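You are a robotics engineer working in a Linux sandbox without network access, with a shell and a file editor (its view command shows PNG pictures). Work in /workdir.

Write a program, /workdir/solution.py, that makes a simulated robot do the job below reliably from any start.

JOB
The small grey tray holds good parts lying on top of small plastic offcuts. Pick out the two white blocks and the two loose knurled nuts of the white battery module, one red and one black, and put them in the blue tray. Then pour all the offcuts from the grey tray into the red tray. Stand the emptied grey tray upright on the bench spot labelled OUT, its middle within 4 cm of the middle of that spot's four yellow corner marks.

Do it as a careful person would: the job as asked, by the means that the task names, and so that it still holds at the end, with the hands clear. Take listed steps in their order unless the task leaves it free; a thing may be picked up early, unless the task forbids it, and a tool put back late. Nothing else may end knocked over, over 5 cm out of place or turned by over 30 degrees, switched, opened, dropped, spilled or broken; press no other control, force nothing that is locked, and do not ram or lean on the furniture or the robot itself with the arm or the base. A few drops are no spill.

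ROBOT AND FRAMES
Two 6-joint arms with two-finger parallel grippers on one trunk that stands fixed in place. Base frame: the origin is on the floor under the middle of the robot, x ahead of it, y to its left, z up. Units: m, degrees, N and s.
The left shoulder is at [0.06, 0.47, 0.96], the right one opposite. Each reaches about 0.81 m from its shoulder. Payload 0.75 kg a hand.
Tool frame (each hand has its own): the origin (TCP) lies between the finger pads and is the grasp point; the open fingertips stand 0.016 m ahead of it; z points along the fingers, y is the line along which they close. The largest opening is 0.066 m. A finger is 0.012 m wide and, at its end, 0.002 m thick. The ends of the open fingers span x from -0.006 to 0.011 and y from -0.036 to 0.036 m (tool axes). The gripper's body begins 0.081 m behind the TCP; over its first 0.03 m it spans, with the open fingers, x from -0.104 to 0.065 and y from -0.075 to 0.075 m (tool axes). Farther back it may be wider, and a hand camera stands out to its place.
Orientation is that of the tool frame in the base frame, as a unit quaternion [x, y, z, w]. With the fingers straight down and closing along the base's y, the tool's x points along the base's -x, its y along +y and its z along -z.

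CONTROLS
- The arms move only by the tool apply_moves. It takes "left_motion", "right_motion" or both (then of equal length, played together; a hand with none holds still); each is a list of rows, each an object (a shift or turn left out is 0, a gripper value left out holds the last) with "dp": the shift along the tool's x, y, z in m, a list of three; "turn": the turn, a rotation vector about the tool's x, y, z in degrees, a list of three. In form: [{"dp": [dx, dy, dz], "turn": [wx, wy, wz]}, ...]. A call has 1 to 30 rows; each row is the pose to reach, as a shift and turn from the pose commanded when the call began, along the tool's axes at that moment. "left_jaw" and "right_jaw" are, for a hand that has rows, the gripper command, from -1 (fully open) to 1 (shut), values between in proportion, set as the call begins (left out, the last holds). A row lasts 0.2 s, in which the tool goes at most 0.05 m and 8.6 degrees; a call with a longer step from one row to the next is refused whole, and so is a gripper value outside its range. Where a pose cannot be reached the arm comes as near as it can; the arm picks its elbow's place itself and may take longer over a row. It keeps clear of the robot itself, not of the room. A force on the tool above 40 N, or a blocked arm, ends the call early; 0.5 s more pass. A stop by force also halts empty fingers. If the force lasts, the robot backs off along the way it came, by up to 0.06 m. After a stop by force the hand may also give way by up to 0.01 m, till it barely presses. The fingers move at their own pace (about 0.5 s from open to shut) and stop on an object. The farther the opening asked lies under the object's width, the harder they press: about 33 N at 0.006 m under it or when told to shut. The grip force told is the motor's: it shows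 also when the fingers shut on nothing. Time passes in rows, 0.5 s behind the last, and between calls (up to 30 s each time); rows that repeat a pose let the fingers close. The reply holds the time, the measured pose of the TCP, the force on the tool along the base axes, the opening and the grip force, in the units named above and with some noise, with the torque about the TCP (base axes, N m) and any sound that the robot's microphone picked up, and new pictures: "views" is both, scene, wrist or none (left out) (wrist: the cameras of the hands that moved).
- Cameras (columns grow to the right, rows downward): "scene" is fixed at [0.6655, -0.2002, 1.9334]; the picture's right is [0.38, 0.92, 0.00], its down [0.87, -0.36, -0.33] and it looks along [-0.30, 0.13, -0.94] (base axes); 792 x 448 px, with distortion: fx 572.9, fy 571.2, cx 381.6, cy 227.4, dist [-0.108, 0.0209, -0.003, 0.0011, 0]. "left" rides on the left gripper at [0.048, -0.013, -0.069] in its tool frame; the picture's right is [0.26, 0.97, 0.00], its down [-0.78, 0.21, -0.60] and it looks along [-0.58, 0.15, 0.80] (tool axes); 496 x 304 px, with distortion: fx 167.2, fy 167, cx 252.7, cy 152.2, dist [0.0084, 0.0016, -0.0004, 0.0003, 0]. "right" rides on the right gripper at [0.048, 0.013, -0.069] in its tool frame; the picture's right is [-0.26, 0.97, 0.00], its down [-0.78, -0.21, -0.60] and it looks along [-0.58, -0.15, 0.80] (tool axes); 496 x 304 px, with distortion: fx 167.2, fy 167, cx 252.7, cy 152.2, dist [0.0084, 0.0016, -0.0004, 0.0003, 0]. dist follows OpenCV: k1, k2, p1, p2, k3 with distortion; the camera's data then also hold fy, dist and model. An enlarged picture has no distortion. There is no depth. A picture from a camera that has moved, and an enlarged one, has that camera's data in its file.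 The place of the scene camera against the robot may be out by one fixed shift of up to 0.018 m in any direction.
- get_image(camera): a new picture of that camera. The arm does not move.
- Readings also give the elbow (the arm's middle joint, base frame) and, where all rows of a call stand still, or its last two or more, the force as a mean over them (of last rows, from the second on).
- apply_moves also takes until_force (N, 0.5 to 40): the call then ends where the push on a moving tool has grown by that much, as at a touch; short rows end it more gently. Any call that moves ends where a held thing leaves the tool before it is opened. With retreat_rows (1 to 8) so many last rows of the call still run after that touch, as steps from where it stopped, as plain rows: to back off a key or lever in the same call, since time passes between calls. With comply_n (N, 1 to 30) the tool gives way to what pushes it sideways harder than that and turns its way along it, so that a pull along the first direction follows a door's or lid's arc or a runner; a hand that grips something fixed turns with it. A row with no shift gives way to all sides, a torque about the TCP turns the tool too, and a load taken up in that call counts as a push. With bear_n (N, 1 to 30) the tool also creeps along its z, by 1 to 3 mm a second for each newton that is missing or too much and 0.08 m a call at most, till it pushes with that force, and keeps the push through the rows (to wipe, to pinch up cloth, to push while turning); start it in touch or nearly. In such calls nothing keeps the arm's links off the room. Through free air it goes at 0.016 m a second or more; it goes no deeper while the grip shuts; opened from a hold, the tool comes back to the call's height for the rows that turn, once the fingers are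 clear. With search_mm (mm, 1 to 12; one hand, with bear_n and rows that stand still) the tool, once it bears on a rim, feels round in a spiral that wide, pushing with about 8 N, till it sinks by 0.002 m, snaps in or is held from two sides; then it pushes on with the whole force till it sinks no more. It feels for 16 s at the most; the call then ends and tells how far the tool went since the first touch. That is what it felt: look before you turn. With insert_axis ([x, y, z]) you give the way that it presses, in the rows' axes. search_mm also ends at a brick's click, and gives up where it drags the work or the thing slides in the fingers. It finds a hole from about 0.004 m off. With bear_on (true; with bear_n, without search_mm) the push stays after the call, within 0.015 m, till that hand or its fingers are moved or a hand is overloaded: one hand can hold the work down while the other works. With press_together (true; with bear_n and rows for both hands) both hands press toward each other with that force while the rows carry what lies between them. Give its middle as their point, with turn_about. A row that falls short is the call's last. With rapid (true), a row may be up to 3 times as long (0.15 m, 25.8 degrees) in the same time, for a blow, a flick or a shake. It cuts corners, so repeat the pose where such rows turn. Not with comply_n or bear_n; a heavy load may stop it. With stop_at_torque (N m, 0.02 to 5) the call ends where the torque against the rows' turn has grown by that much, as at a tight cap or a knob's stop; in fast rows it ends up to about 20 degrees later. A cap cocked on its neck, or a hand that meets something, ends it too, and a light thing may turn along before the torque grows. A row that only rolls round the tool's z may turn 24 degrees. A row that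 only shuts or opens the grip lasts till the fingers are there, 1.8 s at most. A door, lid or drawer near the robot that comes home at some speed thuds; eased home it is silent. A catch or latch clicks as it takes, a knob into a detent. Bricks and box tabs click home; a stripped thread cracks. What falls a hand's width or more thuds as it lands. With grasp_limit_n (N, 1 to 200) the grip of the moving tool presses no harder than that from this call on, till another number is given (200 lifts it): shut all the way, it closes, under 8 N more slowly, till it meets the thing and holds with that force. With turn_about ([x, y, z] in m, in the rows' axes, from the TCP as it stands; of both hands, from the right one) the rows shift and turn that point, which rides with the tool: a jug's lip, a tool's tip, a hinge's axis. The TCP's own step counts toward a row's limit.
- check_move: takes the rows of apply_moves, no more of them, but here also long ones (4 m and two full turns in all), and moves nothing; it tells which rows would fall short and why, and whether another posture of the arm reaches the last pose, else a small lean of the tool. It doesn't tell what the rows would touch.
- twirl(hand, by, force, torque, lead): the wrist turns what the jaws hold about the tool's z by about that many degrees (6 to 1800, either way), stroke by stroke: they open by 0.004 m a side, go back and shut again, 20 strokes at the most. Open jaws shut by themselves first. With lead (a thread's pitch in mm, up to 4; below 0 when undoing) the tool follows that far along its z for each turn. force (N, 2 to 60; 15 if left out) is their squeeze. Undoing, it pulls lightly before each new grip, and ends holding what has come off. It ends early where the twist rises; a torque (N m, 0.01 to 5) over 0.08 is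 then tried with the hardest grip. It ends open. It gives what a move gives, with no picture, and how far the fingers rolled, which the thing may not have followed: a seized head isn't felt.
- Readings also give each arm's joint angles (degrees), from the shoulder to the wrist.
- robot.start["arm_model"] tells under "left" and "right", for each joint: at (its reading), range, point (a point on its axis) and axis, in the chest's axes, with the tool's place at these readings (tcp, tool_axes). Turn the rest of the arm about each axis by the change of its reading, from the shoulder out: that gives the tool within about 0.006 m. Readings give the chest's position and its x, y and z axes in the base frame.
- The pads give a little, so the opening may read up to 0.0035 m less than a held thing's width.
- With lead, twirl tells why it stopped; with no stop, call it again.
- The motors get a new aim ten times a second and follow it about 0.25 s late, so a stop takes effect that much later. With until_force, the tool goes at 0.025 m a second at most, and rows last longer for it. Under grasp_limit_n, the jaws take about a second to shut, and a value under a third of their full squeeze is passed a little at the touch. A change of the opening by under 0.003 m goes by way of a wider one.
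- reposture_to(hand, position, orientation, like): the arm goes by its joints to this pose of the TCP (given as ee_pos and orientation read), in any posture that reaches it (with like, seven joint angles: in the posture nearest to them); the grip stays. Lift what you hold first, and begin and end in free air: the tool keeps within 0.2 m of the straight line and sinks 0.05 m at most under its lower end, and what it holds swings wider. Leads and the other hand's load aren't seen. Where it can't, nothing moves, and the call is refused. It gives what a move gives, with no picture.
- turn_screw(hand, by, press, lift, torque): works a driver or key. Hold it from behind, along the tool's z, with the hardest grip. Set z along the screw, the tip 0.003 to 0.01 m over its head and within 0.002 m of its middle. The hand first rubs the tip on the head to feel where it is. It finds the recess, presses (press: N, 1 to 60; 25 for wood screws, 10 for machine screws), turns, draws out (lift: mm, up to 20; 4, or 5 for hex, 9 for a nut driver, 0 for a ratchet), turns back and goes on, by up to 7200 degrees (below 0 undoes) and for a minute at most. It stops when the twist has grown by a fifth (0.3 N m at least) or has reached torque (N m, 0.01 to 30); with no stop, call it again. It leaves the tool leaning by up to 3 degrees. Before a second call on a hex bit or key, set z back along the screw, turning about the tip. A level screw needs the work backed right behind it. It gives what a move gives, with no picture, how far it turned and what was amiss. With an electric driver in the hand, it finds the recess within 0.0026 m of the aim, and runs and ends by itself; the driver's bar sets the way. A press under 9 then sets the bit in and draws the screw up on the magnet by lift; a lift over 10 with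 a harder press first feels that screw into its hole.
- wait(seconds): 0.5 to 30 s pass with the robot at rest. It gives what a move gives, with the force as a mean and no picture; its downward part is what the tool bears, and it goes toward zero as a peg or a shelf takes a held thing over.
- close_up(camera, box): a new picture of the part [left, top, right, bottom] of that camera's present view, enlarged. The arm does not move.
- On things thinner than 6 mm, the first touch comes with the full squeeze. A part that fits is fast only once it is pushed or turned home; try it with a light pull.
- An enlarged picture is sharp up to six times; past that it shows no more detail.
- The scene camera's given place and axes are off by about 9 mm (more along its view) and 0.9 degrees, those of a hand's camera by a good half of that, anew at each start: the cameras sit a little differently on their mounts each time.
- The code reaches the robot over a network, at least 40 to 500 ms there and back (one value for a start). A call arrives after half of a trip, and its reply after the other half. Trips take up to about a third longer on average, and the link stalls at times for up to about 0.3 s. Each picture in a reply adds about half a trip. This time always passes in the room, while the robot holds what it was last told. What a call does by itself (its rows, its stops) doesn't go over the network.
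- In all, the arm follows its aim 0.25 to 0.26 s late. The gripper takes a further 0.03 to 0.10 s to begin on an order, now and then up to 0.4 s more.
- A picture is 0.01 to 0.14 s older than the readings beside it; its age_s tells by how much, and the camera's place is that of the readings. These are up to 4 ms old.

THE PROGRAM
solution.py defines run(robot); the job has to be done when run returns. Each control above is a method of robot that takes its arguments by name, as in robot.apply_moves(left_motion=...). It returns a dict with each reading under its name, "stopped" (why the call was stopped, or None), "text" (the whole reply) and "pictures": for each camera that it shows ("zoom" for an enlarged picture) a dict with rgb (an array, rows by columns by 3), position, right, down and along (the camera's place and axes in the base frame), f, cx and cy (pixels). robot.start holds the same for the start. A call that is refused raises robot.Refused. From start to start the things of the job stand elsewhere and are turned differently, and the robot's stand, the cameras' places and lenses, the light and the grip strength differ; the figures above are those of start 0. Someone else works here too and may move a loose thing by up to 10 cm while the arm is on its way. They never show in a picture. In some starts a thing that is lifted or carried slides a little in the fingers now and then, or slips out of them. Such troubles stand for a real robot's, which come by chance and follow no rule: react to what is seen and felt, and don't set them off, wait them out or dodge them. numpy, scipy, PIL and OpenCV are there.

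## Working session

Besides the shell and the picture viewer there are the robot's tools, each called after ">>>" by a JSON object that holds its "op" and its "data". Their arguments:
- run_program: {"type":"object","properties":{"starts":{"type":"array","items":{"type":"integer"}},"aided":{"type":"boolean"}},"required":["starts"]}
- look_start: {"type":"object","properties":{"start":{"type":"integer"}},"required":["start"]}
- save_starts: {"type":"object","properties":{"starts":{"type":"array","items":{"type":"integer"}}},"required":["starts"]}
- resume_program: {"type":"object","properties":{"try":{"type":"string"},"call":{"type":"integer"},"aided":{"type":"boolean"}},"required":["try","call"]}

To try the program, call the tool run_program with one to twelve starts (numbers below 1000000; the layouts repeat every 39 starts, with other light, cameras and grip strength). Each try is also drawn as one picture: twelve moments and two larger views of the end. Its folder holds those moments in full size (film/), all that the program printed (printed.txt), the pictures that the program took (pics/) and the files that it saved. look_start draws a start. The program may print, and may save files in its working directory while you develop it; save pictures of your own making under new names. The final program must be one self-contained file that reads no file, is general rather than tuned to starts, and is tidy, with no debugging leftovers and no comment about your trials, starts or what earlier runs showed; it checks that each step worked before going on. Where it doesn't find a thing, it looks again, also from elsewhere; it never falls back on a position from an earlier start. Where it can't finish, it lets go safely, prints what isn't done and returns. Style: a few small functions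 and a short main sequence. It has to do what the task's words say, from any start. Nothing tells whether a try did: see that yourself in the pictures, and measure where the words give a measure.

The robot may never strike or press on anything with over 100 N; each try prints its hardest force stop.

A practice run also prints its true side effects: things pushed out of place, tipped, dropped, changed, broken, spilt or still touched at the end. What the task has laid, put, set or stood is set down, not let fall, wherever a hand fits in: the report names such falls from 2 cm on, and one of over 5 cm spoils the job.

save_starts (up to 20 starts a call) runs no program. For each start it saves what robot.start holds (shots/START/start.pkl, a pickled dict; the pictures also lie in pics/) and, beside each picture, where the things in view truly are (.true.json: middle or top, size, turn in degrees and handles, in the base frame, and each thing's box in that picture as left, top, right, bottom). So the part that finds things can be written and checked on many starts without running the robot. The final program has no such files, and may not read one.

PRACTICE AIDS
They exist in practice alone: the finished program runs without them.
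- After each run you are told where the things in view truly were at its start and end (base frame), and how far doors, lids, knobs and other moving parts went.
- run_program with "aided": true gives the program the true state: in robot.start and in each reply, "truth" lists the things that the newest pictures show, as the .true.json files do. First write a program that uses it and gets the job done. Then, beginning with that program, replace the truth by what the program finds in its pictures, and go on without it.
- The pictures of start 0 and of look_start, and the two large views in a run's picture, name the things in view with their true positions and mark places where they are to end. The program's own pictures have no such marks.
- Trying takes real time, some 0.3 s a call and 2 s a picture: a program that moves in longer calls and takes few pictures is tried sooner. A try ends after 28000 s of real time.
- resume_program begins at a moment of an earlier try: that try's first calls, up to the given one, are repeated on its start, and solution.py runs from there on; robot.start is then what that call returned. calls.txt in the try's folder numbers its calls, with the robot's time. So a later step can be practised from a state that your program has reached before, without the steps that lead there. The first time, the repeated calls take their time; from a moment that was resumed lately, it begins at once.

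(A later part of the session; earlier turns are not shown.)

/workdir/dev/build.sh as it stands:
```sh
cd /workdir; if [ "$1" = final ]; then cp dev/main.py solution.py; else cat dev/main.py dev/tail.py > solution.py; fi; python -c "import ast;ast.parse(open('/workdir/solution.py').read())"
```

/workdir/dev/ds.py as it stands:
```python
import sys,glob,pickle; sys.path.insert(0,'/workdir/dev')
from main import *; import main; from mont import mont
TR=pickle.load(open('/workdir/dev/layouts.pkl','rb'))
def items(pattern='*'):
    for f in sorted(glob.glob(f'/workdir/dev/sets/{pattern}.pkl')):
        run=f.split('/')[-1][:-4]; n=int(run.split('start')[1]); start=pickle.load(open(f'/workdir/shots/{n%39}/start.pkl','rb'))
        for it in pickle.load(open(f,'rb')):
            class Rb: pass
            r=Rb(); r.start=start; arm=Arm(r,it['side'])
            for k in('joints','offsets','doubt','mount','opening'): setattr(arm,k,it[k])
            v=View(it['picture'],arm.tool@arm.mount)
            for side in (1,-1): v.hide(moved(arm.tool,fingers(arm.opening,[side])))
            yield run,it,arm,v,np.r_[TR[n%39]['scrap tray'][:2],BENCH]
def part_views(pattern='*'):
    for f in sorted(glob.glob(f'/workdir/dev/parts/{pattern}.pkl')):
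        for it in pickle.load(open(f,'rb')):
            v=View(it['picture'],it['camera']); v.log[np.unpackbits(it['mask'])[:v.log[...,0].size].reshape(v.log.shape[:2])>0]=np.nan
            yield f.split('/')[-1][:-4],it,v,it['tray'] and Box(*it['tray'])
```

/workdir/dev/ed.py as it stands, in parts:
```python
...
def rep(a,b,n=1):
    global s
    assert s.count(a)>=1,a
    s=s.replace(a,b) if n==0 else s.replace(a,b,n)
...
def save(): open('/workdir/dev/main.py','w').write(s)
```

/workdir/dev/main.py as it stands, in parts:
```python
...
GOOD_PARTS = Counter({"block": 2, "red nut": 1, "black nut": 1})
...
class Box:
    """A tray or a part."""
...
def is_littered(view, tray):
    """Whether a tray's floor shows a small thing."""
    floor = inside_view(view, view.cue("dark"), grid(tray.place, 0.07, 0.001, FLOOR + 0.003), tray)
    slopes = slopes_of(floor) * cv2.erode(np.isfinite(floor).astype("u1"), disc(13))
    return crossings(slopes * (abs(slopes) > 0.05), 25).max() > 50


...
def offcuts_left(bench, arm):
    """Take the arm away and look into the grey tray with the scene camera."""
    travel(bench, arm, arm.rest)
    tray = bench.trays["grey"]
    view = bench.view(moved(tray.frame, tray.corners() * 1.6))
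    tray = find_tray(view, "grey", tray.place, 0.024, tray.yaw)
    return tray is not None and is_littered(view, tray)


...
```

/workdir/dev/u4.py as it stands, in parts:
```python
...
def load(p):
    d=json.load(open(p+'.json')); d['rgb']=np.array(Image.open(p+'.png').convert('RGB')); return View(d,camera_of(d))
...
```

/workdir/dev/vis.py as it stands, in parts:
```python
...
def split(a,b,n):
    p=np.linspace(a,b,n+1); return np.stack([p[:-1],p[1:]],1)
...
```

```bash
cd /workdir/dev; cat ed.py; python - <<'E'
from ed import *
rep('''    return tray is not None and is_littered(view, tray)
''','''    return tray is not None and all(is_littered(view, Box("grey", tray.place, tray.yaw + a)) for a in (-4, 0, 4))
''')
save()
E
grep -n "is_littered" main.py; awk 'length>115' main.py; sh build.sh
```

```text
s=open('/workdir/dev/main.py').read()
def rep(a,b,n=1):
    global s
    assert s.count(a)>=1,a
    s=s.replace(a,b) if n==0 else s.replace(a,b,n)
def between(a,b,new):
    global s
    i=s.index(a); j=s.index(b,i) if b else len(s)
    s=s[:i]+new+s[j:]
def save(): open('/workdir/dev/main.py','w').write(s)
389:def is_littered(view, tray):
1097:    return tray is not None and all(is_littered(view, Box("grey", tray.place, tray.yaw + a)) for a in (-4, 0, 4))
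```

>>> {"op": "run_program", "data": {"starts": [163,164,165,166,167,168,169,170,171,172,173,174]}}

```text
start 163: the program ran to its end; ended at 229 s after 130 calls; force stops 2, the hardest at 40 N; side effects: none; picture: runs/043_start163/film.png
truly, at the start (base frame, m): spacer block middle [0.42, -0.234, 0.9], turned 90.0 degrees; busbar tray top [0.392, -0.408, 0.884], turned -3.0 degrees; spacer block middle [0.42, -0.165, 0.898], turned 89.0 degrees; knurled terminal nut middle [0.436, -0.202, 0.894], turned 89.0 degrees; knurled terminal nut middle [0.404, -0.201, 0.894], turned 92.0 degrees; scrap tray middle [0.42, -0.2, 0.9], turned 90.0 degrees; reject tray middle [0.414, 0.176, 0.9], turned -81.0 degrees; plastic offcut middle [0.435, -0.225, 0.887], turned 90.0 degrees; plastic offcut middle [0.435, -0.18, 0.887], turned 110.0 degrees; plastic offcut middle [0.405, -0.225, 0.887], turned 130.0 degrees; plastic offcut middle [0.405, -0.18, 0.887], turned 150.0 degrees; outfeed spot top [0.64, -0.17, 0.88], turned 90.0 degrees; busbar tray middle [0.392, -0.408, 0.89], turned -3.0 degrees; marker pen middle [0.549, 0.65, 0.889], turned 92.0 degrees; knurled terminal nut middle [0.596, 0.24, 0.946], turned -87.0 degrees
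truly, at the end (base frame, m): spacer block middle [0.459, -0.373, 0.894], turned 17.0 degrees; busbar tray top [0.392, -0.408, 0.884], turned -3.0 degrees; spacer block middle [0.422, -0.407, 0.893], turned 11.0 degrees; knurled terminal nut middle [0.391, -0.364, 0.891], turned 108.0 degrees; knurled terminal nut middle [0.343, -0.374, 0.891], turned 116.0 degrees; scrap tray middle [0.639, -0.169, 0.9], turned 91.0 degrees; reject tray middle [0.414, 0.176, 0.9], turned -81.0 degrees; plastic offcut middle [0.455, 0.139, 0.887], turned -108.0 degrees; plastic offcut middle [0.395, 0.184, 0.891], turned -2.0 degrees; plastic offcut middle [0.386, 0.158, 0.887], turned 31.0 degrees; plastic offcut middle [0.352, 0.176, 0.887], turned -25.0 degrees; outfeed spot top [0.64, -0.17, 0.88], turned 90.0 degrees; busbar tray middle [0.392, -0.408, 0.89], turned -3.0 degrees; marker pen middle [0.549, 0.65, 0.889], turned 92.0 degrees; sponge middle [0.6, -0.675, 0.896]
truly, parts that move: test button slides from 0 (shut) to 3 (open) mm: -0 at the start, -0 to -0 on the way, -0 at the end; probe switch turns from 0 (shut) to 90 (open) degrees: 0 at the start, 0 to 0 on the way, 0 at the end; test range dial turns from 0 (shut) to 90 (open) degrees: 0 at the start, 0 to 0 on the way, 0 at the end; tester power switch turns from 0 (shut) to 90 (open) degrees: 90 at the start, 90 to 90 on the way, 90 at the end; right clamp arm turns from 0 (shut) to 85 (open) degrees: 0 at the start, 0 to 0 on the way, 0 at the end
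calls 130 clock 228.9

start 164: the program ran to its end; ended at 162 s after 117 calls; force stops 0; side effects: none; picture: runs/043_start164/film.png
truly, at the start (base frame, m): spacer block middle [0.42, 0.066, 0.9], turned 90.0 degrees; busbar tray top [0.35, -0.147, 0.884], turned 91.0 degrees; spacer block middle [0.42, 0.135, 0.898], turned 89.0 degrees; knurled terminal nut middle [0.436, 0.098, 0.894], turned 89.0 degrees; knurled terminal nut middle [0.404, 0.099, 0.894], turned 92.0 degrees; scrap tray middle [0.42, 0.1, 0.9], turned 90.0 degrees; reject tray middle [0.414, 0.4, 0.9], turned -104.0 degrees; plastic offcut middle [0.435, 0.075, 0.887], turned 90.0 degrees; plastic offcut middle [0.435, 0.12, 0.887], turned 110.0 degrees; plastic offcut middle [0.405, 0.075, 0.887], turned 130.0 degrees; plastic offcut middle [0.405, 0.12, 0.887], turned 150.0 degrees; outfeed spot top [0.64, 0.13, 0.88], turned 90.0 degrees; knurled terminal nut middle [0.604, 0.4, 0.946], turned -87.0 degrees; sponge middle [0.6, -0.375, 0.896]; busbar tray middle [0.35, -0.147, 0.89], turned 91.0 degrees; battery module middle [0.6, 0.47, 0.913], turned -87.0 degrees
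truly, at the end (base frame, m): spacer block middle [0.371, -0.103, 0.894], turned 125.0 degrees; busbar tray top [0.35, -0.147, 0.884], turned 91.0 degrees; spacer block middle [0.339, -0.133, 0.893], turned 117.0 degrees; knurled terminal nut middle [0.31, -0.095, 0.891], turned 33.0 degrees; knurled terminal nut middle [0.343, -0.067, 0.891], turned 32.0 degrees; scrap tray middle [0.644, 0.126, 0.9], turned 91.0 degrees; reject tray middle [0.414, 0.4, 0.9], turned -104.0 degrees; plastic offcut middle [0.425, 0.324, 0.891], turned 118.0 degrees; plastic offcut middle [0.36, 0.303, 0.887], turned 131.0 degrees; plastic offcut middle [0.458, 0.309, 0.887], turned -42.0 degrees; plastic offcut middle [0.402, 0.282, 0.887], turned 27.0 degrees; outfeed spot top [0.64, 0.13, 0.88], turned 90.0 degrees; knurled terminal nut middle [0.596, 0.54, 0.946], turned -87.0 degrees
truly, parts that move: test button slides from 0 (shut) to 3 (open) mm: -0 at the start, -0 to -0 on the way, -0 at the end; probe switch turns from 0 (shut) to 90 (open) degrees: 0 at the start, 0 to 0 on the way, 0 at the end; emergency stop button slides from 0 (shut) to 8 (open) mm: 0 at the start, 0 to 0 on the way, 0 at the end; test range dial turns from 0 (shut) to 90 (open) degrees: 0 at the start, 0 to 0 on the way, 0 at the end
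calls 117 clock 162.4

start 165: the program ran to its end; ended at 191 s after 126 calls; force stops 2, the hardest at 40 N; side effects: none; picture: runs/043_start165/film.png
truly, at the start (base frame, m): spacer block middle [0.42, 0.066, 0.9], turned 90.0 degrees; busbar tray top [0.408, -0.198, 0.884], turned -71.0 degrees; spacer block middle [0.42, 0.135, 0.898], turned 89.0 degrees; knurled terminal nut middle [0.436, 0.098, 0.894], turned 89.0 degrees; knurled terminal nut middle [0.404, 0.099, 0.894], turned 92.0 degrees; scrap tray middle [0.42, 0.1, 0.9], turned 90.0 degrees; reject tray middle [0.434, 0.368, 0.9], turned 99.0 degrees; plastic offcut middle [0.435, 0.075, 0.887], turned 90.0 degrees; plastic offcut middle [0.435, 0.12, 0.887], turned 110.0 degrees; plastic offcut middle [0.405, 0.075, 0.887], turned 130.0 degrees; plastic offcut middle [0.405, 0.12, 0.887], turned 150.0 degrees; outfeed spot top [0.64, 0.13, 0.88], turned 90.0 degrees; busbar tray middle [0.408, -0.198, 0.89], turned -71.0 degrees; sponge middle [0.6, -0.375, 0.896]; knurled terminal nut middle [0.604, 0.4, 0.946], turned -87.0 degrees
truly, at the end (base frame, m): spacer block middle [0.424, -0.133, 0.894], turned 122.0 degrees; busbar tray top [0.408, -0.198, 0.884], turned -71.0 degrees; spacer block middle [0.393, -0.174, 0.893], turned 115.0 degrees; knurled terminal nut middle [0.353, -0.153, 0.891], turned 29.0 degrees; knurled terminal nut middle [0.376, -0.129, 0.891], turned 32.0 degrees; scrap tray middle [0.644, 0.129, 0.9], turned 41.0 degrees; reject tray middle [0.434, 0.368, 0.9], turned 99.0 degrees; plastic offcut middle [0.436, 0.464, 0.887], turned 90.0 degrees; plastic offcut middle [0.413, 0.486, 0.887], turned 94.0 degrees; plastic offcut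 middle [0.353, 0.48, 0.887], turned -150.0 degrees; plastic offcut middle [0.412, 0.404, 0.887], turned -162.0 degrees; outfeed spot top [0.64, 0.13, 0.88], turned 90.0 degrees; knurled terminal nut middle [0.596, 0.54, 0.946], turned -87.0 degrees
truly, parts that move: test button slides from 0 (shut) to 3 (open) mm: -0 at the start, -0 to -0 on the way, -0 at the end; probe switch turns from 0 (shut) to 90 (open) degrees: 0 at the start, 0 to 0 on the way, 0 at the end; test range dial turns from 0 (shut) to 90 (open) degrees: 0 at the start, 0 to 0 on the way, 0 at the end; right clamp arm turns from 0 (shut) to 85 (open) degrees: 0 at the start, 0 to 0 on the way, 0 at the end
calls 126 clock 190.6

start 166: the program ran to its end; ended at 201 s after 123 calls; force stops 0; side effects: none; picture: runs/043_start166/film.png
truly, at the start (base frame, m): spacer block middle [0.42, 0.066, 0.9], turned 90.0 degrees; busbar tray top [0.46, -0.16, 0.884], turned -67.0 degrees; spacer block middle [0.42, 0.135, 0.898], turned 89.0 degrees; knurled terminal nut middle [0.436, 0.098, 0.894], turned 89.0 degrees; knurled terminal nut middle [0.404, 0.099, 0.894], turned 92.0 degrees; scrap tray middle [0.42, 0.1, 0.9], turned 90.0 degrees; reject tray middle [0.422, 0.38, 0.9], turned -93.0 degrees; plastic offcut middle [0.435, 0.075, 0.887], turned 90.0 degrees; plastic offcut middle [0.435, 0.12, 0.887], turned 110.0 degrees; plastic offcut middle [0.405, 0.075, 0.887], turned 130.0 degrees; plastic offcut middle [0.405, 0.12, 0.887], turned 150.0 degrees; outfeed spot top [0.64, 0.13, 0.88], turned 90.0 degrees; sponge middle [0.6, -0.375, 0.896]; busbar tray middle [0.46, -0.16, 0.89], turned -67.0 degrees; knurled terminal nut middle [0.604, 0.4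, 0.946], turned -87.0 degrees
truly, at the end (base frame, m): spacer block middle [0.475, -0.108, 0.894], turned 114.0 degrees; busbar tray top [0.46, -0.16, 0.884], turned -67.0 degrees; spacer block middle [0.423, -0.154, 0.893], turned 119.0 degrees; knurled terminal nut middle [0.436, -0.098, 0.891], turned 36.0 degrees; knurled terminal nut middle [0.39, -0.106, 0.891], turned 35.0 degrees; scrap tray middle [0.658, 0.133, 0.9], turned 100.0 degrees; reject tray middle [0.422, 0.38, 0.9], turned -93.0 degrees; plastic offcut middle [0.421, 0.35, 0.887], turned 170.0 degrees; plastic offcut middle [0.47, 0.272, 0.887], turned 25.0 degrees; plastic offcut middle [0.362, 0.276, 0.891], turned 87.0 degrees; plastic offcut middle [0.47, 0.292, 0.887], turned -173.0 degrees; outfeed spot top [0.64, 0.13, 0.88], turned 90.0 degrees; knurled terminal nut middle [0.596, 0.54, 0.946], turned -87.0 degrees; battery module middle [0.6, 0.47, 0.913], turned -87.0 degrees
truly, parts that move: test button slides from 0 (shut) to 3 (open) mm: -0 at the start, -0 to -0 on the way, -0 at the end; probe switch turns from 0 (shut) to 90 (open) degrees: 0 at the start, 0 to 0 on the way, 0 at the end; emergency stop button slides from 0 (shut) to 8 (open) mm: 0 at the start, 0 to 0 on the way, 0 at the end; test range dial turns from 0 (shut) to 90 (open) degrees: 0 at the start, 0 to 0 on the way, 0 at the end
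calls 123 clock 201.3

start 167: the program ran to its end; ended at 175 s after 122 calls; force stops 0; side effects: none; picture: runs/043_start167/film.png
truly, at the start (base frame, m): spacer block middle [0.42, 0.066, 0.9], turned 90.0 degrees; busbar tray top [0.438, -0.185, 0.884], turned 95.0 degrees; spacer block middle [0.42, 0.135, 0.898], turned 89.0 degrees; knurled terminal nut middle [0.436, 0.098, 0.894], turned 89.0 degrees; knurled terminal nut middle [0.404, 0.099, 0.894], turned 92.0 degrees; scrap tray middle [0.42, 0.1, 0.9], turned 90.0 degrees; reject tray middle [0.421, 0.364, 0.9], turned -102.0 degrees; plastic offcut middle [0.435, 0.075, 0.887], turned 90.0 degrees; plastic offcut middle [0.435, 0.12, 0.887], turned 110.0 degrees; plastic offcut middle [0.405, 0.075, 0.887], turned 130.0 degrees; plastic offcut middle [0.405, 0.12, 0.887], turned 150.0 degrees; outfeed spot top [0.64, 0.13, 0.88], turned 90.0 degrees; sponge middle [0.6, -0.375, 0.896]; busbar tray middle [0.438, -0.185, 0.89], turned 95.0 degrees; knurled terminal nut middle [0.604, 0.4, 0.946], turned -87.0 degrees
truly, at the end (base frame, m): spacer block middle [0.469, -0.131, 0.894], turned 125.0 degrees; busbar tray top [0.438, -0.185, 0.884], turned 95.0 degrees; spacer block middle [0.428, -0.151, 0.893], turned 119.0 degrees; knurled terminal nut middle [0.443, -0.099, 0.891], turned 43.0 degrees; knurled terminal nut middle [0.399, -0.121, 0.891], turned 38.0 degrees; scrap tray middle [0.647, 0.13, 0.9], turned 90.0 degrees; reject tray middle [0.421, 0.364, 0.9], turned -102.0 degrees; plastic offcut middle [0.473, 0.312, 0.891], turned 175.0 degrees; plastic offcut middle [0.395, 0.307, 0.887], turned -41.0 degrees; plastic offcut middle [0.359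, 0.351, 0.887], turned 137.0 degrees; plastic offcut middle [0.44, 0.262, 0.887], turned -20.0 degrees; outfeed spot top [0.64, 0.13, 0.88], turned 90.0 degrees; knurled terminal nut middle [0.596, 0.54, 0.946], turned -87.0 degrees
truly, parts that move: test button slides from 0 (shut) to 3 (open) mm: -0 at the start, -0 to -0 on the way, -0 at the end; probe switch turns from 0 (shut) to 90 (open) degrees: 0 at the start, 0 to 0 on the way, 0 at the end; emergency stop button slides from 0 (shut) to 8 (open) mm: 0 at the start, 0 to 0 on the way, 0 at the end; test range dial turns from 0 (shut) to 90 (open) degrees: 0 at the start, 0 to 0 on the way, 0 at the end
calls 122 clock 174.5

start 168: the program ran to its end; ended at 211 s after 118 calls; force stops 0; side effects: none; picture: runs/043_start168/film.png
truly, at the start (base frame, m): spacer block middle [0.37, 0.116, 0.9], turned 90.0 degrees; busbar tray top [0.323, -0.13, 0.884], turned -70.0 degrees; spacer block middle [0.37, 0.185, 0.898], turned 89.0 degrees; knurled terminal nut middle [0.386, 0.148, 0.894], turned 89.0 degrees; knurled terminal nut middle [0.354, 0.149, 0.894], turned 92.0 degrees; scrap tray middle [0.37, 0.15, 0.9], turned 90.0 degrees; reject tray middle [0.332, 0.436, 0.9], turned -80.0 degrees; plastic offcut middle [0.385, 0.125, 0.887], turned 90.0 degrees; plastic offcut middle [0.385, 0.17, 0.887], turned 110.0 degrees; plastic offcut middle [0.355, 0.125, 0.887], turned 130.0 degrees; plastic offcut middle [0.355, 0.17, 0.887], turned 150.0 degrees; outfeed spot top [0.59, 0.18, 0.88], turned 90.0 degrees; knurled terminal nut middle [0.554, 0.45, 0.946], turned -87.0 degrees; sponge middle [0.55, -0.325, 0.896]; battery module middle [0.55, 0.52, 0.913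], turned -87.0 degrees; busbar tray middle [0.323, -0.13, 0.89], turned -70.0 degrees
truly, at the end (base frame, m): spacer block middle [0.345, -0.082, 0.894], turned 112.0 degrees; busbar tray top [0.323, -0.132, 0.884], turned -70.0 degrees; spacer block middle [0.302, -0.098, 0.893], turned 115.0 degrees; knurled terminal nut middle [0.265, -0.063, 0.891], turned 29.0 degrees; knurled terminal nut middle [0.314, -0.047, 0.891], turned 21.0 degrees; scrap tray middle [0.584, 0.185, 0.9], turned 91.0 degrees; reject tray middle [0.332, 0.436, 0.9], turned -80.0 degrees; plastic offcut middle [0.341, 0.319, 0.887], turned 78.0 degrees; plastic offcut middle [0.329, 0.353, 0.887], turned 97.0 degrees; plastic offcut middle [0.335, 0.399, 0.887], turned -89.0 degrees; plastic offcut middle [0.292, 0.366, 0.887], turned -91.0 degrees; outfeed spot top [0.59, 0.18, 0.88], turned 90.0 degrees; knurled terminal nut middle [0.546, 0.59, 0.946], turned -87.0 degrees; battery module middle [0.55, 0.52, 0.913], turned -87.0 degrees; knurled terminal nut middle [0.554, 0.45, 0.946], turned -87.0 degrees
truly, parts that move: test button slides from 0 (shut) to 3 (open) mm: -0 at the start, -0 to -0 on the way, -0 at the end; probe switch turns from 0 (shut) to 90 (open) degrees: 0 at the start, 0 to 0 on the way, 0 at the end; emergency stop button slides from 0 (shut) to 8 (open) mm: 0 at the start, 0 to 0 on the way, 0 at the end; reset button slides from 0 (shut) to 3 (open) mm: -0 at the start, -0 to -0 on the way, -0 at the end; test range dial turns from 0 (shut) to 90 (open) degrees: 0 at the start, 0 to 0 on the way, 0 at the end
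calls 118 clock 211.2

start 169: the program ran to its end; ended at 167 s after 119 calls; force stops 0; side effects: none; picture: runs/043_start169/film.png
truly, at the start (base frame, m): spacer block middle [0.42, 0.066, 0.9], turned 90.0 degrees; busbar tray top [0.386, -0.188, 0.884], turned -163.0 degrees; spacer block middle [0.42, 0.135, 0.898], turned 89.0 degrees; knurled terminal nut middle [0.436, 0.098, 0.894], turned 89.0 degrees; knurled terminal nut middle [0.404, 0.099, 0.894], turned 92.0 degrees; scrap tray middle [0.42, 0.1, 0.9], turned 90.0 degrees; reject tray middle [0.412, 0.331, 0.9], turned -77.0 degrees; plastic offcut middle [0.435, 0.075, 0.887], turned 90.0 degrees; plastic offcut middle [0.435, 0.12, 0.887], turned 110.0 degrees; plastic offcut middle [0.405, 0.075, 0.887], turned 130.0 degrees; plastic offcut middle [0.405, 0.12, 0.887], turned 150.0 degrees; outfeed spot top [0.64, 0.13, 0.88], turned 90.0 degrees; busbar tray middle [0.386, -0.188, 0.89], turned -163.0 degrees; sponge middle [0.6, -0.375, 0.896]
truly, at the end (base frame, m): spacer block middle [0.439, -0.127, 0.894], turned 122.0 degrees; busbar tray top [0.386, -0.188, 0.884], turned -164.0 degrees; spacer block middle [0.396, -0.14, 0.893], turned 116.0 degrees; knurled terminal nut middle [0.355, -0.159, 0.891], turned 35.0 degrees; knurled terminal nut middle [0.312, -0.177, 0.891], turned 28.0 degrees; scrap tray middle [0.659, 0.131, 0.9], turned 81.0 degrees; reject tray middle [0.412, 0.331, 0.9], turned -77.0 degrees; plastic offcut middle [0.407, 0.388, 0.887], turned -91.0 degrees; plastic offcut middle [0.456, 0.343, 0.887], turned 85.0 degrees; plastic offcut middle [0.355, 0.351, 0.887], turned 126.0 degrees; plastic offcut middle [0.386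, 0.352, 0.887], turned -150.0 degrees; outfeed spot top [0.64, 0.13, 0.88], turned 90.0 degrees; knurled terminal nut middle [0.596, 0.54, 0.946], turned -87.0 degrees
truly, parts that move: test button slides from 0 (shut) to 3 (open) mm: -0 at the start, -0 to -0 on the way, -0 at the end; probe switch turns from 0 (shut) to 90 (open) degrees: 0 at the start, 0 to 0 on the way, 0 at the end; emergency stop button slides from 0 (shut) to 8 (open) mm: 0 at the start, 0 to 0 on the way, 0 at the end; right clamp arm turns from 0 (shut) to 85 (open) degrees: 0 at the start, 0 to 0 on the way, 0 at the end
calls 119 clock 166.7

start 170: the program ran to its end; ended at 186 s after 123 calls; force stops 0; side effects: none; picture: runs/043_start170/film.png
truly, at the start (base frame, m): spacer block middle [0.42, 0.066, 0.9], turned 90.0 degrees; busbar tray top [0.414, -0.179, 0.884], turned 124.0 degrees; spacer block middle [0.42, 0.135, 0.898], turned 89.0 degrees; knurled terminal nut middle [0.436, 0.098, 0.894], turned 89.0 degrees; knurled terminal nut middle [0.404, 0.099, 0.894], turned 92.0 degrees; scrap tray middle [0.42, 0.1, 0.9], turned 90.0 degrees; reject tray middle [0.445, 0.418, 0.9], turned -92.0 degrees; plastic offcut middle [0.435, 0.075, 0.887], turned 90.0 degrees; plastic offcut middle [0.435, 0.12, 0.887], turned 110.0 degrees; plastic offcut middle [0.405, 0.075, 0.887], turned 130.0 degrees; plastic offcut middle [0.405, 0.12, 0.887], turned 150.0 degrees; outfeed spot top [0.64, 0.13, 0.88], turned 90.0 degrees; sponge middle [0.6, -0.375, 0.896]; busbar tray middle [0.414, -0.179, 0.89], turned 124.0 degrees; knurled terminal nut middle [0.604, 0.4, 0.946], turned -87.0 degrees
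truly, at the end (base frame, m): spacer block middle [0.42, -0.132, 0.894], turned 122.0 degrees; busbar tray top [0.414, -0.179, 0.884], turned 124.0 degrees; spacer block middle [0.385, -0.161, 0.893], turned 119.0 degrees; knurled terminal nut middle [0.365, -0.116, 0.891], turned 31.0 degrees; knurled terminal nut middle [0.408, -0.092, 0.891], turned 37.0 degrees; scrap tray middle [0.639, 0.13, 0.9], turned 91.0 degrees; reject tray middle [0.445, 0.418, 0.9], turned -92.0 degrees; plastic offcut middle [0.507, 0.302, 0.891], turned -35.0 degrees; plastic offcut middle [0.44, 0.346, 0.887], turned -11.0 degrees; plastic offcut middle [0.459, 0.37, 0.887], turned 137.0 degrees; plastic offcut middle [0.393, 0.359, 0.887], turned -114.0 degrees; outfeed spot top [0.64, 0.13, 0.88], turned 90.0 degrees
truly, parts that move: test button slides from 0 (shut) to 3 (open) mm: -0 at the start, -0 to -0 on the way, -0 at the end; probe switch turns from 0 (shut) to 90 (open) degrees: 0 at the start, 0 to 0 on the way, 0 at the end; reset button slides from 0 (shut) to 3 (open) mm: -0 at the start, -0 to -0 on the way, -0 at the end; tester power switch turns from 0 (shut) to 90 (open) degrees: 90 at the start, 90 to 90 on the way, 90 at the end; emergency stop button slides from 0 (shut) to 8 (open) mm: 0 at the start, 0 to 0 on the way, 0 at the end; test range dial turns from 0 (shut) to 90 (open) degrees: 0 at the start, 0 to 0 on the way, 0 at the end
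calls 123 clock 185.6

start 171: the program ran to its end; ended at 214 s after 130 calls; force stops 0; side effects: none; picture: runs/043_start171/film.png
truly, at the start (base frame, m): spacer block middle [0.47, 0.116, 0.9], turned 90.0 degrees; busbar tray top [0.45, -0.133, 0.884], turned 96.0 degrees; spacer block middle [0.47, 0.185, 0.898], turned 89.0 degrees; knurled terminal nut middle [0.486, 0.148, 0.894], turned 89.0 degrees; knurled terminal nut middle [0.454, 0.149, 0.894], turned 92.0 degrees; scrap tray middle [0.47, 0.15, 0.9], turned 90.0 degrees; reject tray middle [0.433, 0.423, 0.9], turned -63.0 degrees; plastic offcut middle [0.485, 0.125, 0.887], turned 90.0 degrees; plastic offcut middle [0.485, 0.17, 0.887], turned 110.0 degrees; plastic offcut middle [0.455, 0.17, 0.887], turned 150.0 degrees; outfeed spot top [0.69, 0.18, 0.88], turned 90.0 degrees
truly, at the end (base frame, m): spacer block middle [0.475, -0.087, 0.894], turned 126.0 degrees; busbar tray top [0.45, -0.133, 0.884], turned 96.0 degrees; spacer block middle [0.437, -0.111, 0.893], turned 126.0 degrees; knurled terminal nut middle [0.448, -0.046, 0.891], turned 43.0 degrees; knurled terminal nut middle [0.407, -0.064, 0.891], turned 45.0 degrees; scrap tray middle [0.698, 0.179, 0.9], turned 91.0 degrees; reject tray middle [0.433, 0.423, 0.9], turned -63.0 degrees; plastic offcut middle [0.467, 0.383, 0.891], turned -7.0 degrees; plastic offcut middle [0.439, 0.344, 0.887], turned -12.0 degrees; plastic offcut middle [0.406, 0.415, 0.895], turned 25.0 degrees; plastic offcut middle [0.475, 0.432, 0.891], turned -48.0 degrees; outfeed spot top [0.69, 0.18, 0.88], turned 90.0 degrees; knurled terminal nut middle [0.646, 0.59, 0.946], turned -87.0 degrees
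truly, parts that move: test button slides from 0 (shut) to 3 (open) mm: -0 at the start, -0 to -0 on the way, -0 at the end; probe switch turns from 0 (shut) to 90 (open) degrees: 0 at the start, 0 to 0 on the way, 0 at the end; test range dial turns from 0 (shut) to 90 (open) degrees: 0 at the start, 0 to 0 on the way, 0 at the end; emergency stop button slides from 0 (shut) to 8 (open) mm: 0 at the start, 0 to 0 on the way, 0 at the end
calls 130 clock 213.8

start 172: the program ran to its end; ended at 212 s after 119 calls; force stops 0; side effects: none; picture: runs/043_start172/film.png
truly, at the start (base frame, m): spacer block middle [0.47, 0.116, 0.9], turned 90.0 degrees; busbar tray top [0.4, -0.163, 0.884], turned 80.0 degrees; spacer block middle [0.47, 0.185, 0.898], turned 89.0 degrees; knurled terminal nut middle [0.486, 0.148, 0.894], turned 89.0 degrees; knurled terminal nut middle [0.454, 0.149, 0.894], turned 92.0 degrees; scrap tray middle [0.47, 0.15, 0.9], turned 90.0 degrees; reject tray middle [0.458, 0.382, 0.9], turned -97.0 degrees; plastic offcut middle [0.485, 0.125, 0.887], turned 90.0 degrees; plastic offcut middle [0.485, 0.17, 0.887], turned 110.0 degrees; plastic offcut middle [0.455, 0.125, 0.887], turned 130.0 degrees; plastic offcut middle [0.455, 0.17, 0.887], turned 150.0 degrees; outfeed spot top [0.69, 0.18, 0.88], turned 90.0 degrees; busbar tray middle [0.4, -0.163, 0.89], turned 80.0 degrees
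truly, at the end (base frame, m): spacer block middle [0.446, -0.12, 0.894], turned 123.0 degrees; busbar tray top [0.4, -0.163, 0.884], turned 80.0 degrees; spacer block middle [0.368, -0.15, 0.893], turned 115.0 degrees; knurled terminal nut middle [0.394, -0.11, 0.891], turned 36.0 degrees; knurled terminal nut middle [0.37, -0.075, 0.891], turned 33.0 degrees; scrap tray middle [0.701, 0.178, 0.9], turned 81.0 degrees; reject tray middle [0.458, 0.382, 0.9], turned -97.0 degrees; plastic offcut middle [0.46, 0.46, 0.887], turned 79.0 degrees; plastic offcut middle [0.498, 0.458, 0.891], turned 61.0 degrees; plastic offcut middle [0.436, 0.452, 0.891], turned -98.0 degrees; plastic offcut middle [0.463, 0.406, 0.887], turned -145.0 degrees; outfeed spot top [0.69, 0.18, 0.88], turned 90.0 degrees; knurled terminal nut middle [0.646, 0.59, 0.946], turned -87.0 degrees
truly, parts that move: test button slides from 0 (shut) to 3 (open) mm: -0 at the start, -0 to -0 on the way, -0 at the end; probe switch turns from 0 (shut) to 90 (open) degrees: 0 at the start, 0 to 0 on the way, 0 at the end; test range dial turns from 0 (shut) to 90 (open) degrees: 0 at the start, 0 to 0 on the way, 0 at the end; right clamp arm turns from 0 (shut) to 85 (open) degrees: 0 at the start, 0 to 0 on the way, 0 at the end
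calls 119 clock 212.0

start 173: the program ran to its end; ended at 180 s after 121 calls; force stops 0; side effects: none; picture: runs/043_start173/film.png
truly, at the start (base frame, m): spacer block middle [0.42, -0.234, 0.9], turned 90.0 degrees; busbar tray top [0.497, -0.424, 0.884], turned -85.0 degrees; spacer block middle [0.42, -0.165, 0.898], turned 89.0 degrees; knurled terminal nut middle [0.436, -0.202, 0.894], turned 89.0 degrees; knurled terminal nut middle [0.404, -0.201, 0.894], turned 92.0 degrees; scrap tray middle [0.42, -0.2, 0.9], turned 90.0 degrees; reject tray middle [0.386, 0.12, 0.9], turned 55.0 degrees; plastic offcut middle [0.435, -0.225, 0.887], turned 90.0 degrees; plastic offcut middle [0.435, -0.18, 0.887], turned 110.0 degrees; plastic offcut middle [0.405, -0.225, 0.887], turned 130.0 degrees; plastic offcut middle [0.405, -0.18, 0.887], turned 150.0 degrees; outfeed spot top [0.64, -0.17, 0.88], turned 90.0 degrees; busbar tray middle [0.497, -0.424, 0.89], turned -85.0 degrees; marker pen middle [0.549, 0.65, 0.889], turned 92.0 degrees; knurled terminal nut middle [0.596, 0.24, 0.946], turned -87.0 degrees; index card middle [0.61, 0.64, 0.881], turned -88.0 degrees
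truly, at the end (base frame, m): spacer block middle [0.527, -0.355, 0.894], turned 16.0 degrees; busbar tray top [0.497, -0.424, 0.884], turned -86.0 degrees; spacer block middle [0.51, -0.401, 0.893], turned 9.0 degrees; knurled terminal nut middle [0.475, -0.351, 0.891], turned 113.0 degrees; knurled terminal nut middle [0.465, -0.398, 0.891], turned 90.0 degrees; scrap tray middle [0.658, -0.165, 0.9], turned 91.0 degrees; reject tray middle [0.386, 0.12, 0.9], turned 55.0 degrees; plastic offcut middle [0.41, 0.164, 0.887], turned 37.0 degrees; plastic offcut middle [0.395, 0.106, 0.887], turned -107.0 degrees; plastic offcut middle [0.3, 0.093, 0.887], turned 120.0 degrees; plastic offcut middle [0.452, 0.116, 0.887], turned 95.0 degrees; outfeed spot top [0.64, -0.17, 0.88], turned 90.0 degrees; marker pen middle [0.549, 0.65, 0.889], turned 92.0 degrees; busbar tray middle [0.497, -0.424, 0.89], turned -86.0 degrees; sponge middle [0.6, -0.675, 0.896]
truly, parts that move: test button slides from 0 (shut) to 3 (open) mm: -0 at the start, -0 to -0 on the way, -0 at the end; probe switch turns from 0 (shut) to 90 (open) degrees: 0 at the start, 0 to 0 on the way, 0 at the end; test range dial turns from 0 (shut) to 90 (open) degrees: 0 at the start, 0 to 0 on the way, 0 at the end; emergency stop button slides from 0 (shut) to 8 (open) mm: 0 at the start, 0 to 0 on the way, 0 at the end
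calls 121 clock 180.3

start 174: the program ran to its end; ended at 174 s after 120 calls; force stops 0; side effects: none; picture: runs/043_start174/film.png
truly, at the start (base frame, m): spacer block middle [0.37, 0.066, 0.9], turned 90.0 degrees; busbar tray top [0.353, -0.094, 0.884], turned -82.0 degrees; spacer block middle [0.37, 0.135, 0.898], turned 89.0 degrees; knurled terminal nut middle [0.386, 0.098, 0.894], turned 89.0 degrees; knurled terminal nut middle [0.354, 0.099, 0.894], turned 92.0 degrees; scrap tray middle [0.37, 0.1, 0.9], turned 90.0 degrees; reject tray middle [0.339, 0.453, 0.9], turned -121.0 degrees; plastic offcut middle [0.385, 0.075, 0.887], turned 90.0 degrees; plastic offcut middle [0.385, 0.12, 0.887], turned 110.0 degrees; plastic offcut middle [0.355, 0.075, 0.887], turned 130.0 degrees; plastic offcut middle [0.355, 0.12, 0.887], turned 150.0 degrees; outfeed spot top [0.59, 0.13, 0.88], turned 90.0 degrees; sponge middle [0.55, -0.375, 0.896]; knurled terminal nut middle [0.554, 0.4, 0.946], turned -87.0 degrees; busbar tray middle [0.353, -0.094, 0.89], turned -82.0 degrees
truly, at the end (base frame, m): spacer block middle [0.377, -0.05, 0.894], turned 106.0 degrees; busbar tray top [0.353, -0.094, 0.884], turned -82.0 degrees; spacer block middle [0.343, -0.081, 0.893], turned 119.0 degrees; knurled terminal nut middle [0.311, -0.047, 0.891], turned 31.0 degrees; knurled terminal nut middle [0.34, -0.014, 0.891], turned 31.0 degrees; scrap tray middle [0.591, 0.124, 0.9], turned 93.0 degrees; reject tray middle [0.339, 0.453, 0.9], turned -121.0 degrees; plastic offcut middle [0.3, 0.421, 0.887], turned -42.0 degrees; plastic offcut middle [0.285, 0.37, 0.887], turned -117.0 degrees; plastic offcut middle [0.293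, 0.4, 0.887], turned -23.0 degrees; plastic offcut middle [0.239, 0.384, 0.887], turned 144.0 degrees; outfeed spot top [0.59, 0.13, 0.88], turned 90.0 degrees; knurled terminal nut middle [0.546, 0.54, 0.946], turned -87.0 degrees; battery module middle [0.55, 0.47, 0.913], turned -87.0 degrees; knurled terminal nut middle [0.554, 0.4, 0.946], turned -87.0 degrees
truly, parts that move: test button slides from 0 (shut) to 3 (open) mm: -0 at the start, -0 to -0 on the way, -0 at the end; probe switch turns from 0 (shut) to 90 (open) degrees: 0 at the start, 0 to 0 on the way, 0 at the end; emergency stop button slides from 0 (shut) to 8 (open) mm: 0 at the start, 0 to 0 on the way, 0 at the end; test range dial turns from 0 (shut) to 90 (open) degrees: 0 at the start, 0 to 0 on the way, 0 at the end; right clamp arm turns from 0 (shut) to 85 (open) degrees: 0 at the start, 0 to 0 on the way, 0 at the end
calls 120 clock 173.6
```

```bash
cd /workdir; cat > dev/u5.py <<'E'
import pickle,sys
for run in sys.argv[1:]:
    st,L=pickle.load(open(f'/workdir/runs/{run}/log.pkl','rb'))
    lines=open(f'/workdir/runs/{run}/log.txt').read().split('\n')
    for i,(n,k,o) in enumerate(L,1):
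        if o.get('stopped'):
            side='left' if 'left_motion' in k else 'right'
            print(run,i,n,o['stopped'],o[side+'_ft_force'],o[side+'_joint angles'],o[side+'_ee_pos'])
            near=[l for l in lines if l.startswith('#') and i-2<=int(l.split()[0][1:])<=i+3]
            print('   '+'\n   '.join(x[:150] for x in near))
E
python dev/u5.py 043_start163 043_start165
```

```text
043_start163 102 apply_moves stopped in row 4 (right hand): the force on the tool passed its limit at 40 N (the readings are from after the stop); the commanded pose is now the measured one [-2.3, -2.3, 1.2] [59.3, 55.6, 0.0, 31.7, -15.7, 45.7, 16.7] [0.4641, 0.1354, 0.9631]
   #100 162s move [464.5 133.4 971.7] h46 t50 err [-0.4  1.9 -5.1] [ 0.2  0.7 -0.1] F[-14 -28  -5] w1.9 
   #101 162s look_for False red[421.6 171.5]98 
   #103 165s jump [468.3 133.9 983.8] h49 t50 err [-1.3 -0.  -7.1] [-0.1  0.3  0.1] F[-15 -29  -5] 
   #105 167s jump [465.2 134.7 978.9] h52 t50 err [-0.9  0.3 -4.8] [-0.2  0.6 -0.4] F[-15 -29  -5] 
043_start163 104 apply_moves stopped in row 4 (right hand): the force on the tool passed its limit at 40 N (the readings are from after the stop); the commanded pose is now the measured one [-2.0, -4.0, 0.0] [59.6, 55.7, 0.0, 32.3, -16.1, 45.5, 13.0] [0.4611, 0.1362, 0.9582]
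   #103 165s jump [468.3 133.9 983.8] h49 t50 err [-1.3 -0.  -7.1] [-0.1  0.3  0.1] F[-15 -29  -5] 
   #105 167s jump [465.2 134.7 978.9] h52 t50 err [-0.9  0.3 -4.8] [-0.2  0.6 -0.4] F[-15 -29  -5] 
043_start165 66 apply_moves stopped in row 3 (left hand): the force on the tool passed its limit at 40 N (the readings are from after the stop); the commanded pose is now the measured one [-14.9, 31.6, -6.6] [65.1, 50.3, 0.0, 36.5, -0.7, 56.6, 7.0] [0.351, -0.1528, 0.9617]
   #64 87s grip 35.0 -> 35.0 [ 345.2 -152.5  908. ] h-65 t35 
   #65 88s move [ 345.2 -152.5  945.9] h-65 t35 err [ 0.1 -0.8  1.8] [-0.   0.1  0.1] F[-1  2 -8] w35.0 
   #65 88s let_go  
   #67 90s jump [ 345.8 -153.6  976.9] h-65 t36 err [-0.4 -0.4 -2.8] [-0.  -0.1  0.2] F[-14  32  -7] 
   #69 93s jump [ 343.2 -149.7  975.6] h-61 t35 err [-0.5 -0.6 -3.4] [ 0.1 -0.2  0.2] F[-15  32  -7] 
043_start165 68 apply_moves stopped in row 6 (left hand): the force on the tool passed its limit at 40 N (the readings are from after the stop); the commanded pose is now the measured one [-12.4, 28.3, -4.3] [65.2, 49.8, 0.0, 37.2, -0.8, 57.7, 11.9] [0.3484, -0.1489, 0.9603]
   #67 90s jump [ 345.8 -153.6  976.9] h-65 t36 err [-0.4 -0.4 -2.8] [-0.  -0.1  0.2] F[-14  32  -7] 
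   #69 93s jump [ 343.2 -149.7  975.6] h-61 t35 err [-0.5 -0.6 -3.4] [ 0.1 -0.2  0.2] F[-15  32  -7] 
```

```bash
cd /workdir/dev; cp main.py main_v10.py; cat t53.py | head -40; cat > u6.py <<'E'
from ds import *
O=pickle.load(open('t53.pkl','rb'))
print(O[0].keys())
rows=[]
g=np.random.default_rng(1)
for k in GOOD_PARTS:
    for cls in (0,90,180):
        S=[o for o in O if o['k']==k and 90*round(o['tilt']/90)==cls]
        if not S: continue
        S=[S[i] for i in g.permutation(len(S))[:10]]
        row=[np.nan_to_num(np.exp(o['img'])-8).clip(0,255).astype('u1') for o in S]
        row+=[row[0]*0]*(10-len(row)); rows.append(np.hstack(row)); print(k,cls,len(S))
cv2.imwrite('a.png',np.vstack(rows)[...,::-1])
E
python u6.py
```

```text
from ds import *
import pickle
out=[]
for run,it,v,tray in part_views('0[1-9]*'):
    if not tray or tray.kind!='blue' or len(it['kinds'])<3: continue
    T=it.get('truth'); T=T and (T['things'] if isinstance(T,dict) else T)
    dropped=any(w in open(f'/workdir/runs/{run}/printed.txt').read() for w in('slipped','left the tool'))
    if dropped and not T: continue
    for k in GOOD_PARTS:
        if k not in it['taken']: continue
        for p in find_parts(v,k,tray.place,0.6*tray.size[0],tray):
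            tilt=0
            if T:
                c=[t for t in T if t['name'][:5]==('space' if k=='block' else 'knurl') and apart(np.array(t['centre']),p.place)<0.025]
                if not c: continue
                t=min(c,key=lambda t:apart(np.array(t['centre']),p.place)); tilt=t.get('tilt',0)
            pl=grid(p.place,0.025,0.0005,p.top); eye=v.camera[:3,3]
            out.append(dict(run=run,i=it['i'],k=k,tilt=tilt,img=v.at(v.log,pl),obl=np.degrees(np.arctan2(apart(eye,p.place),eye[2]-p.top)),dist=np.linalg.norm(eye-p.place)))
pickle.dump(out,open('t53.pkl','wb')); print(Counter((o['k'],90*round(o['tilt']/90)) for o in out))
dict_keys(['run', 'i', 'k', 'tilt', 'img', 'obl', 'dist'])
block 0 10
block 90 10
block 180 10
red nut 0 10
red nut 90 6
red nut 180 10
black nut 0 10
black nut 90 10
black nut 180 1
```

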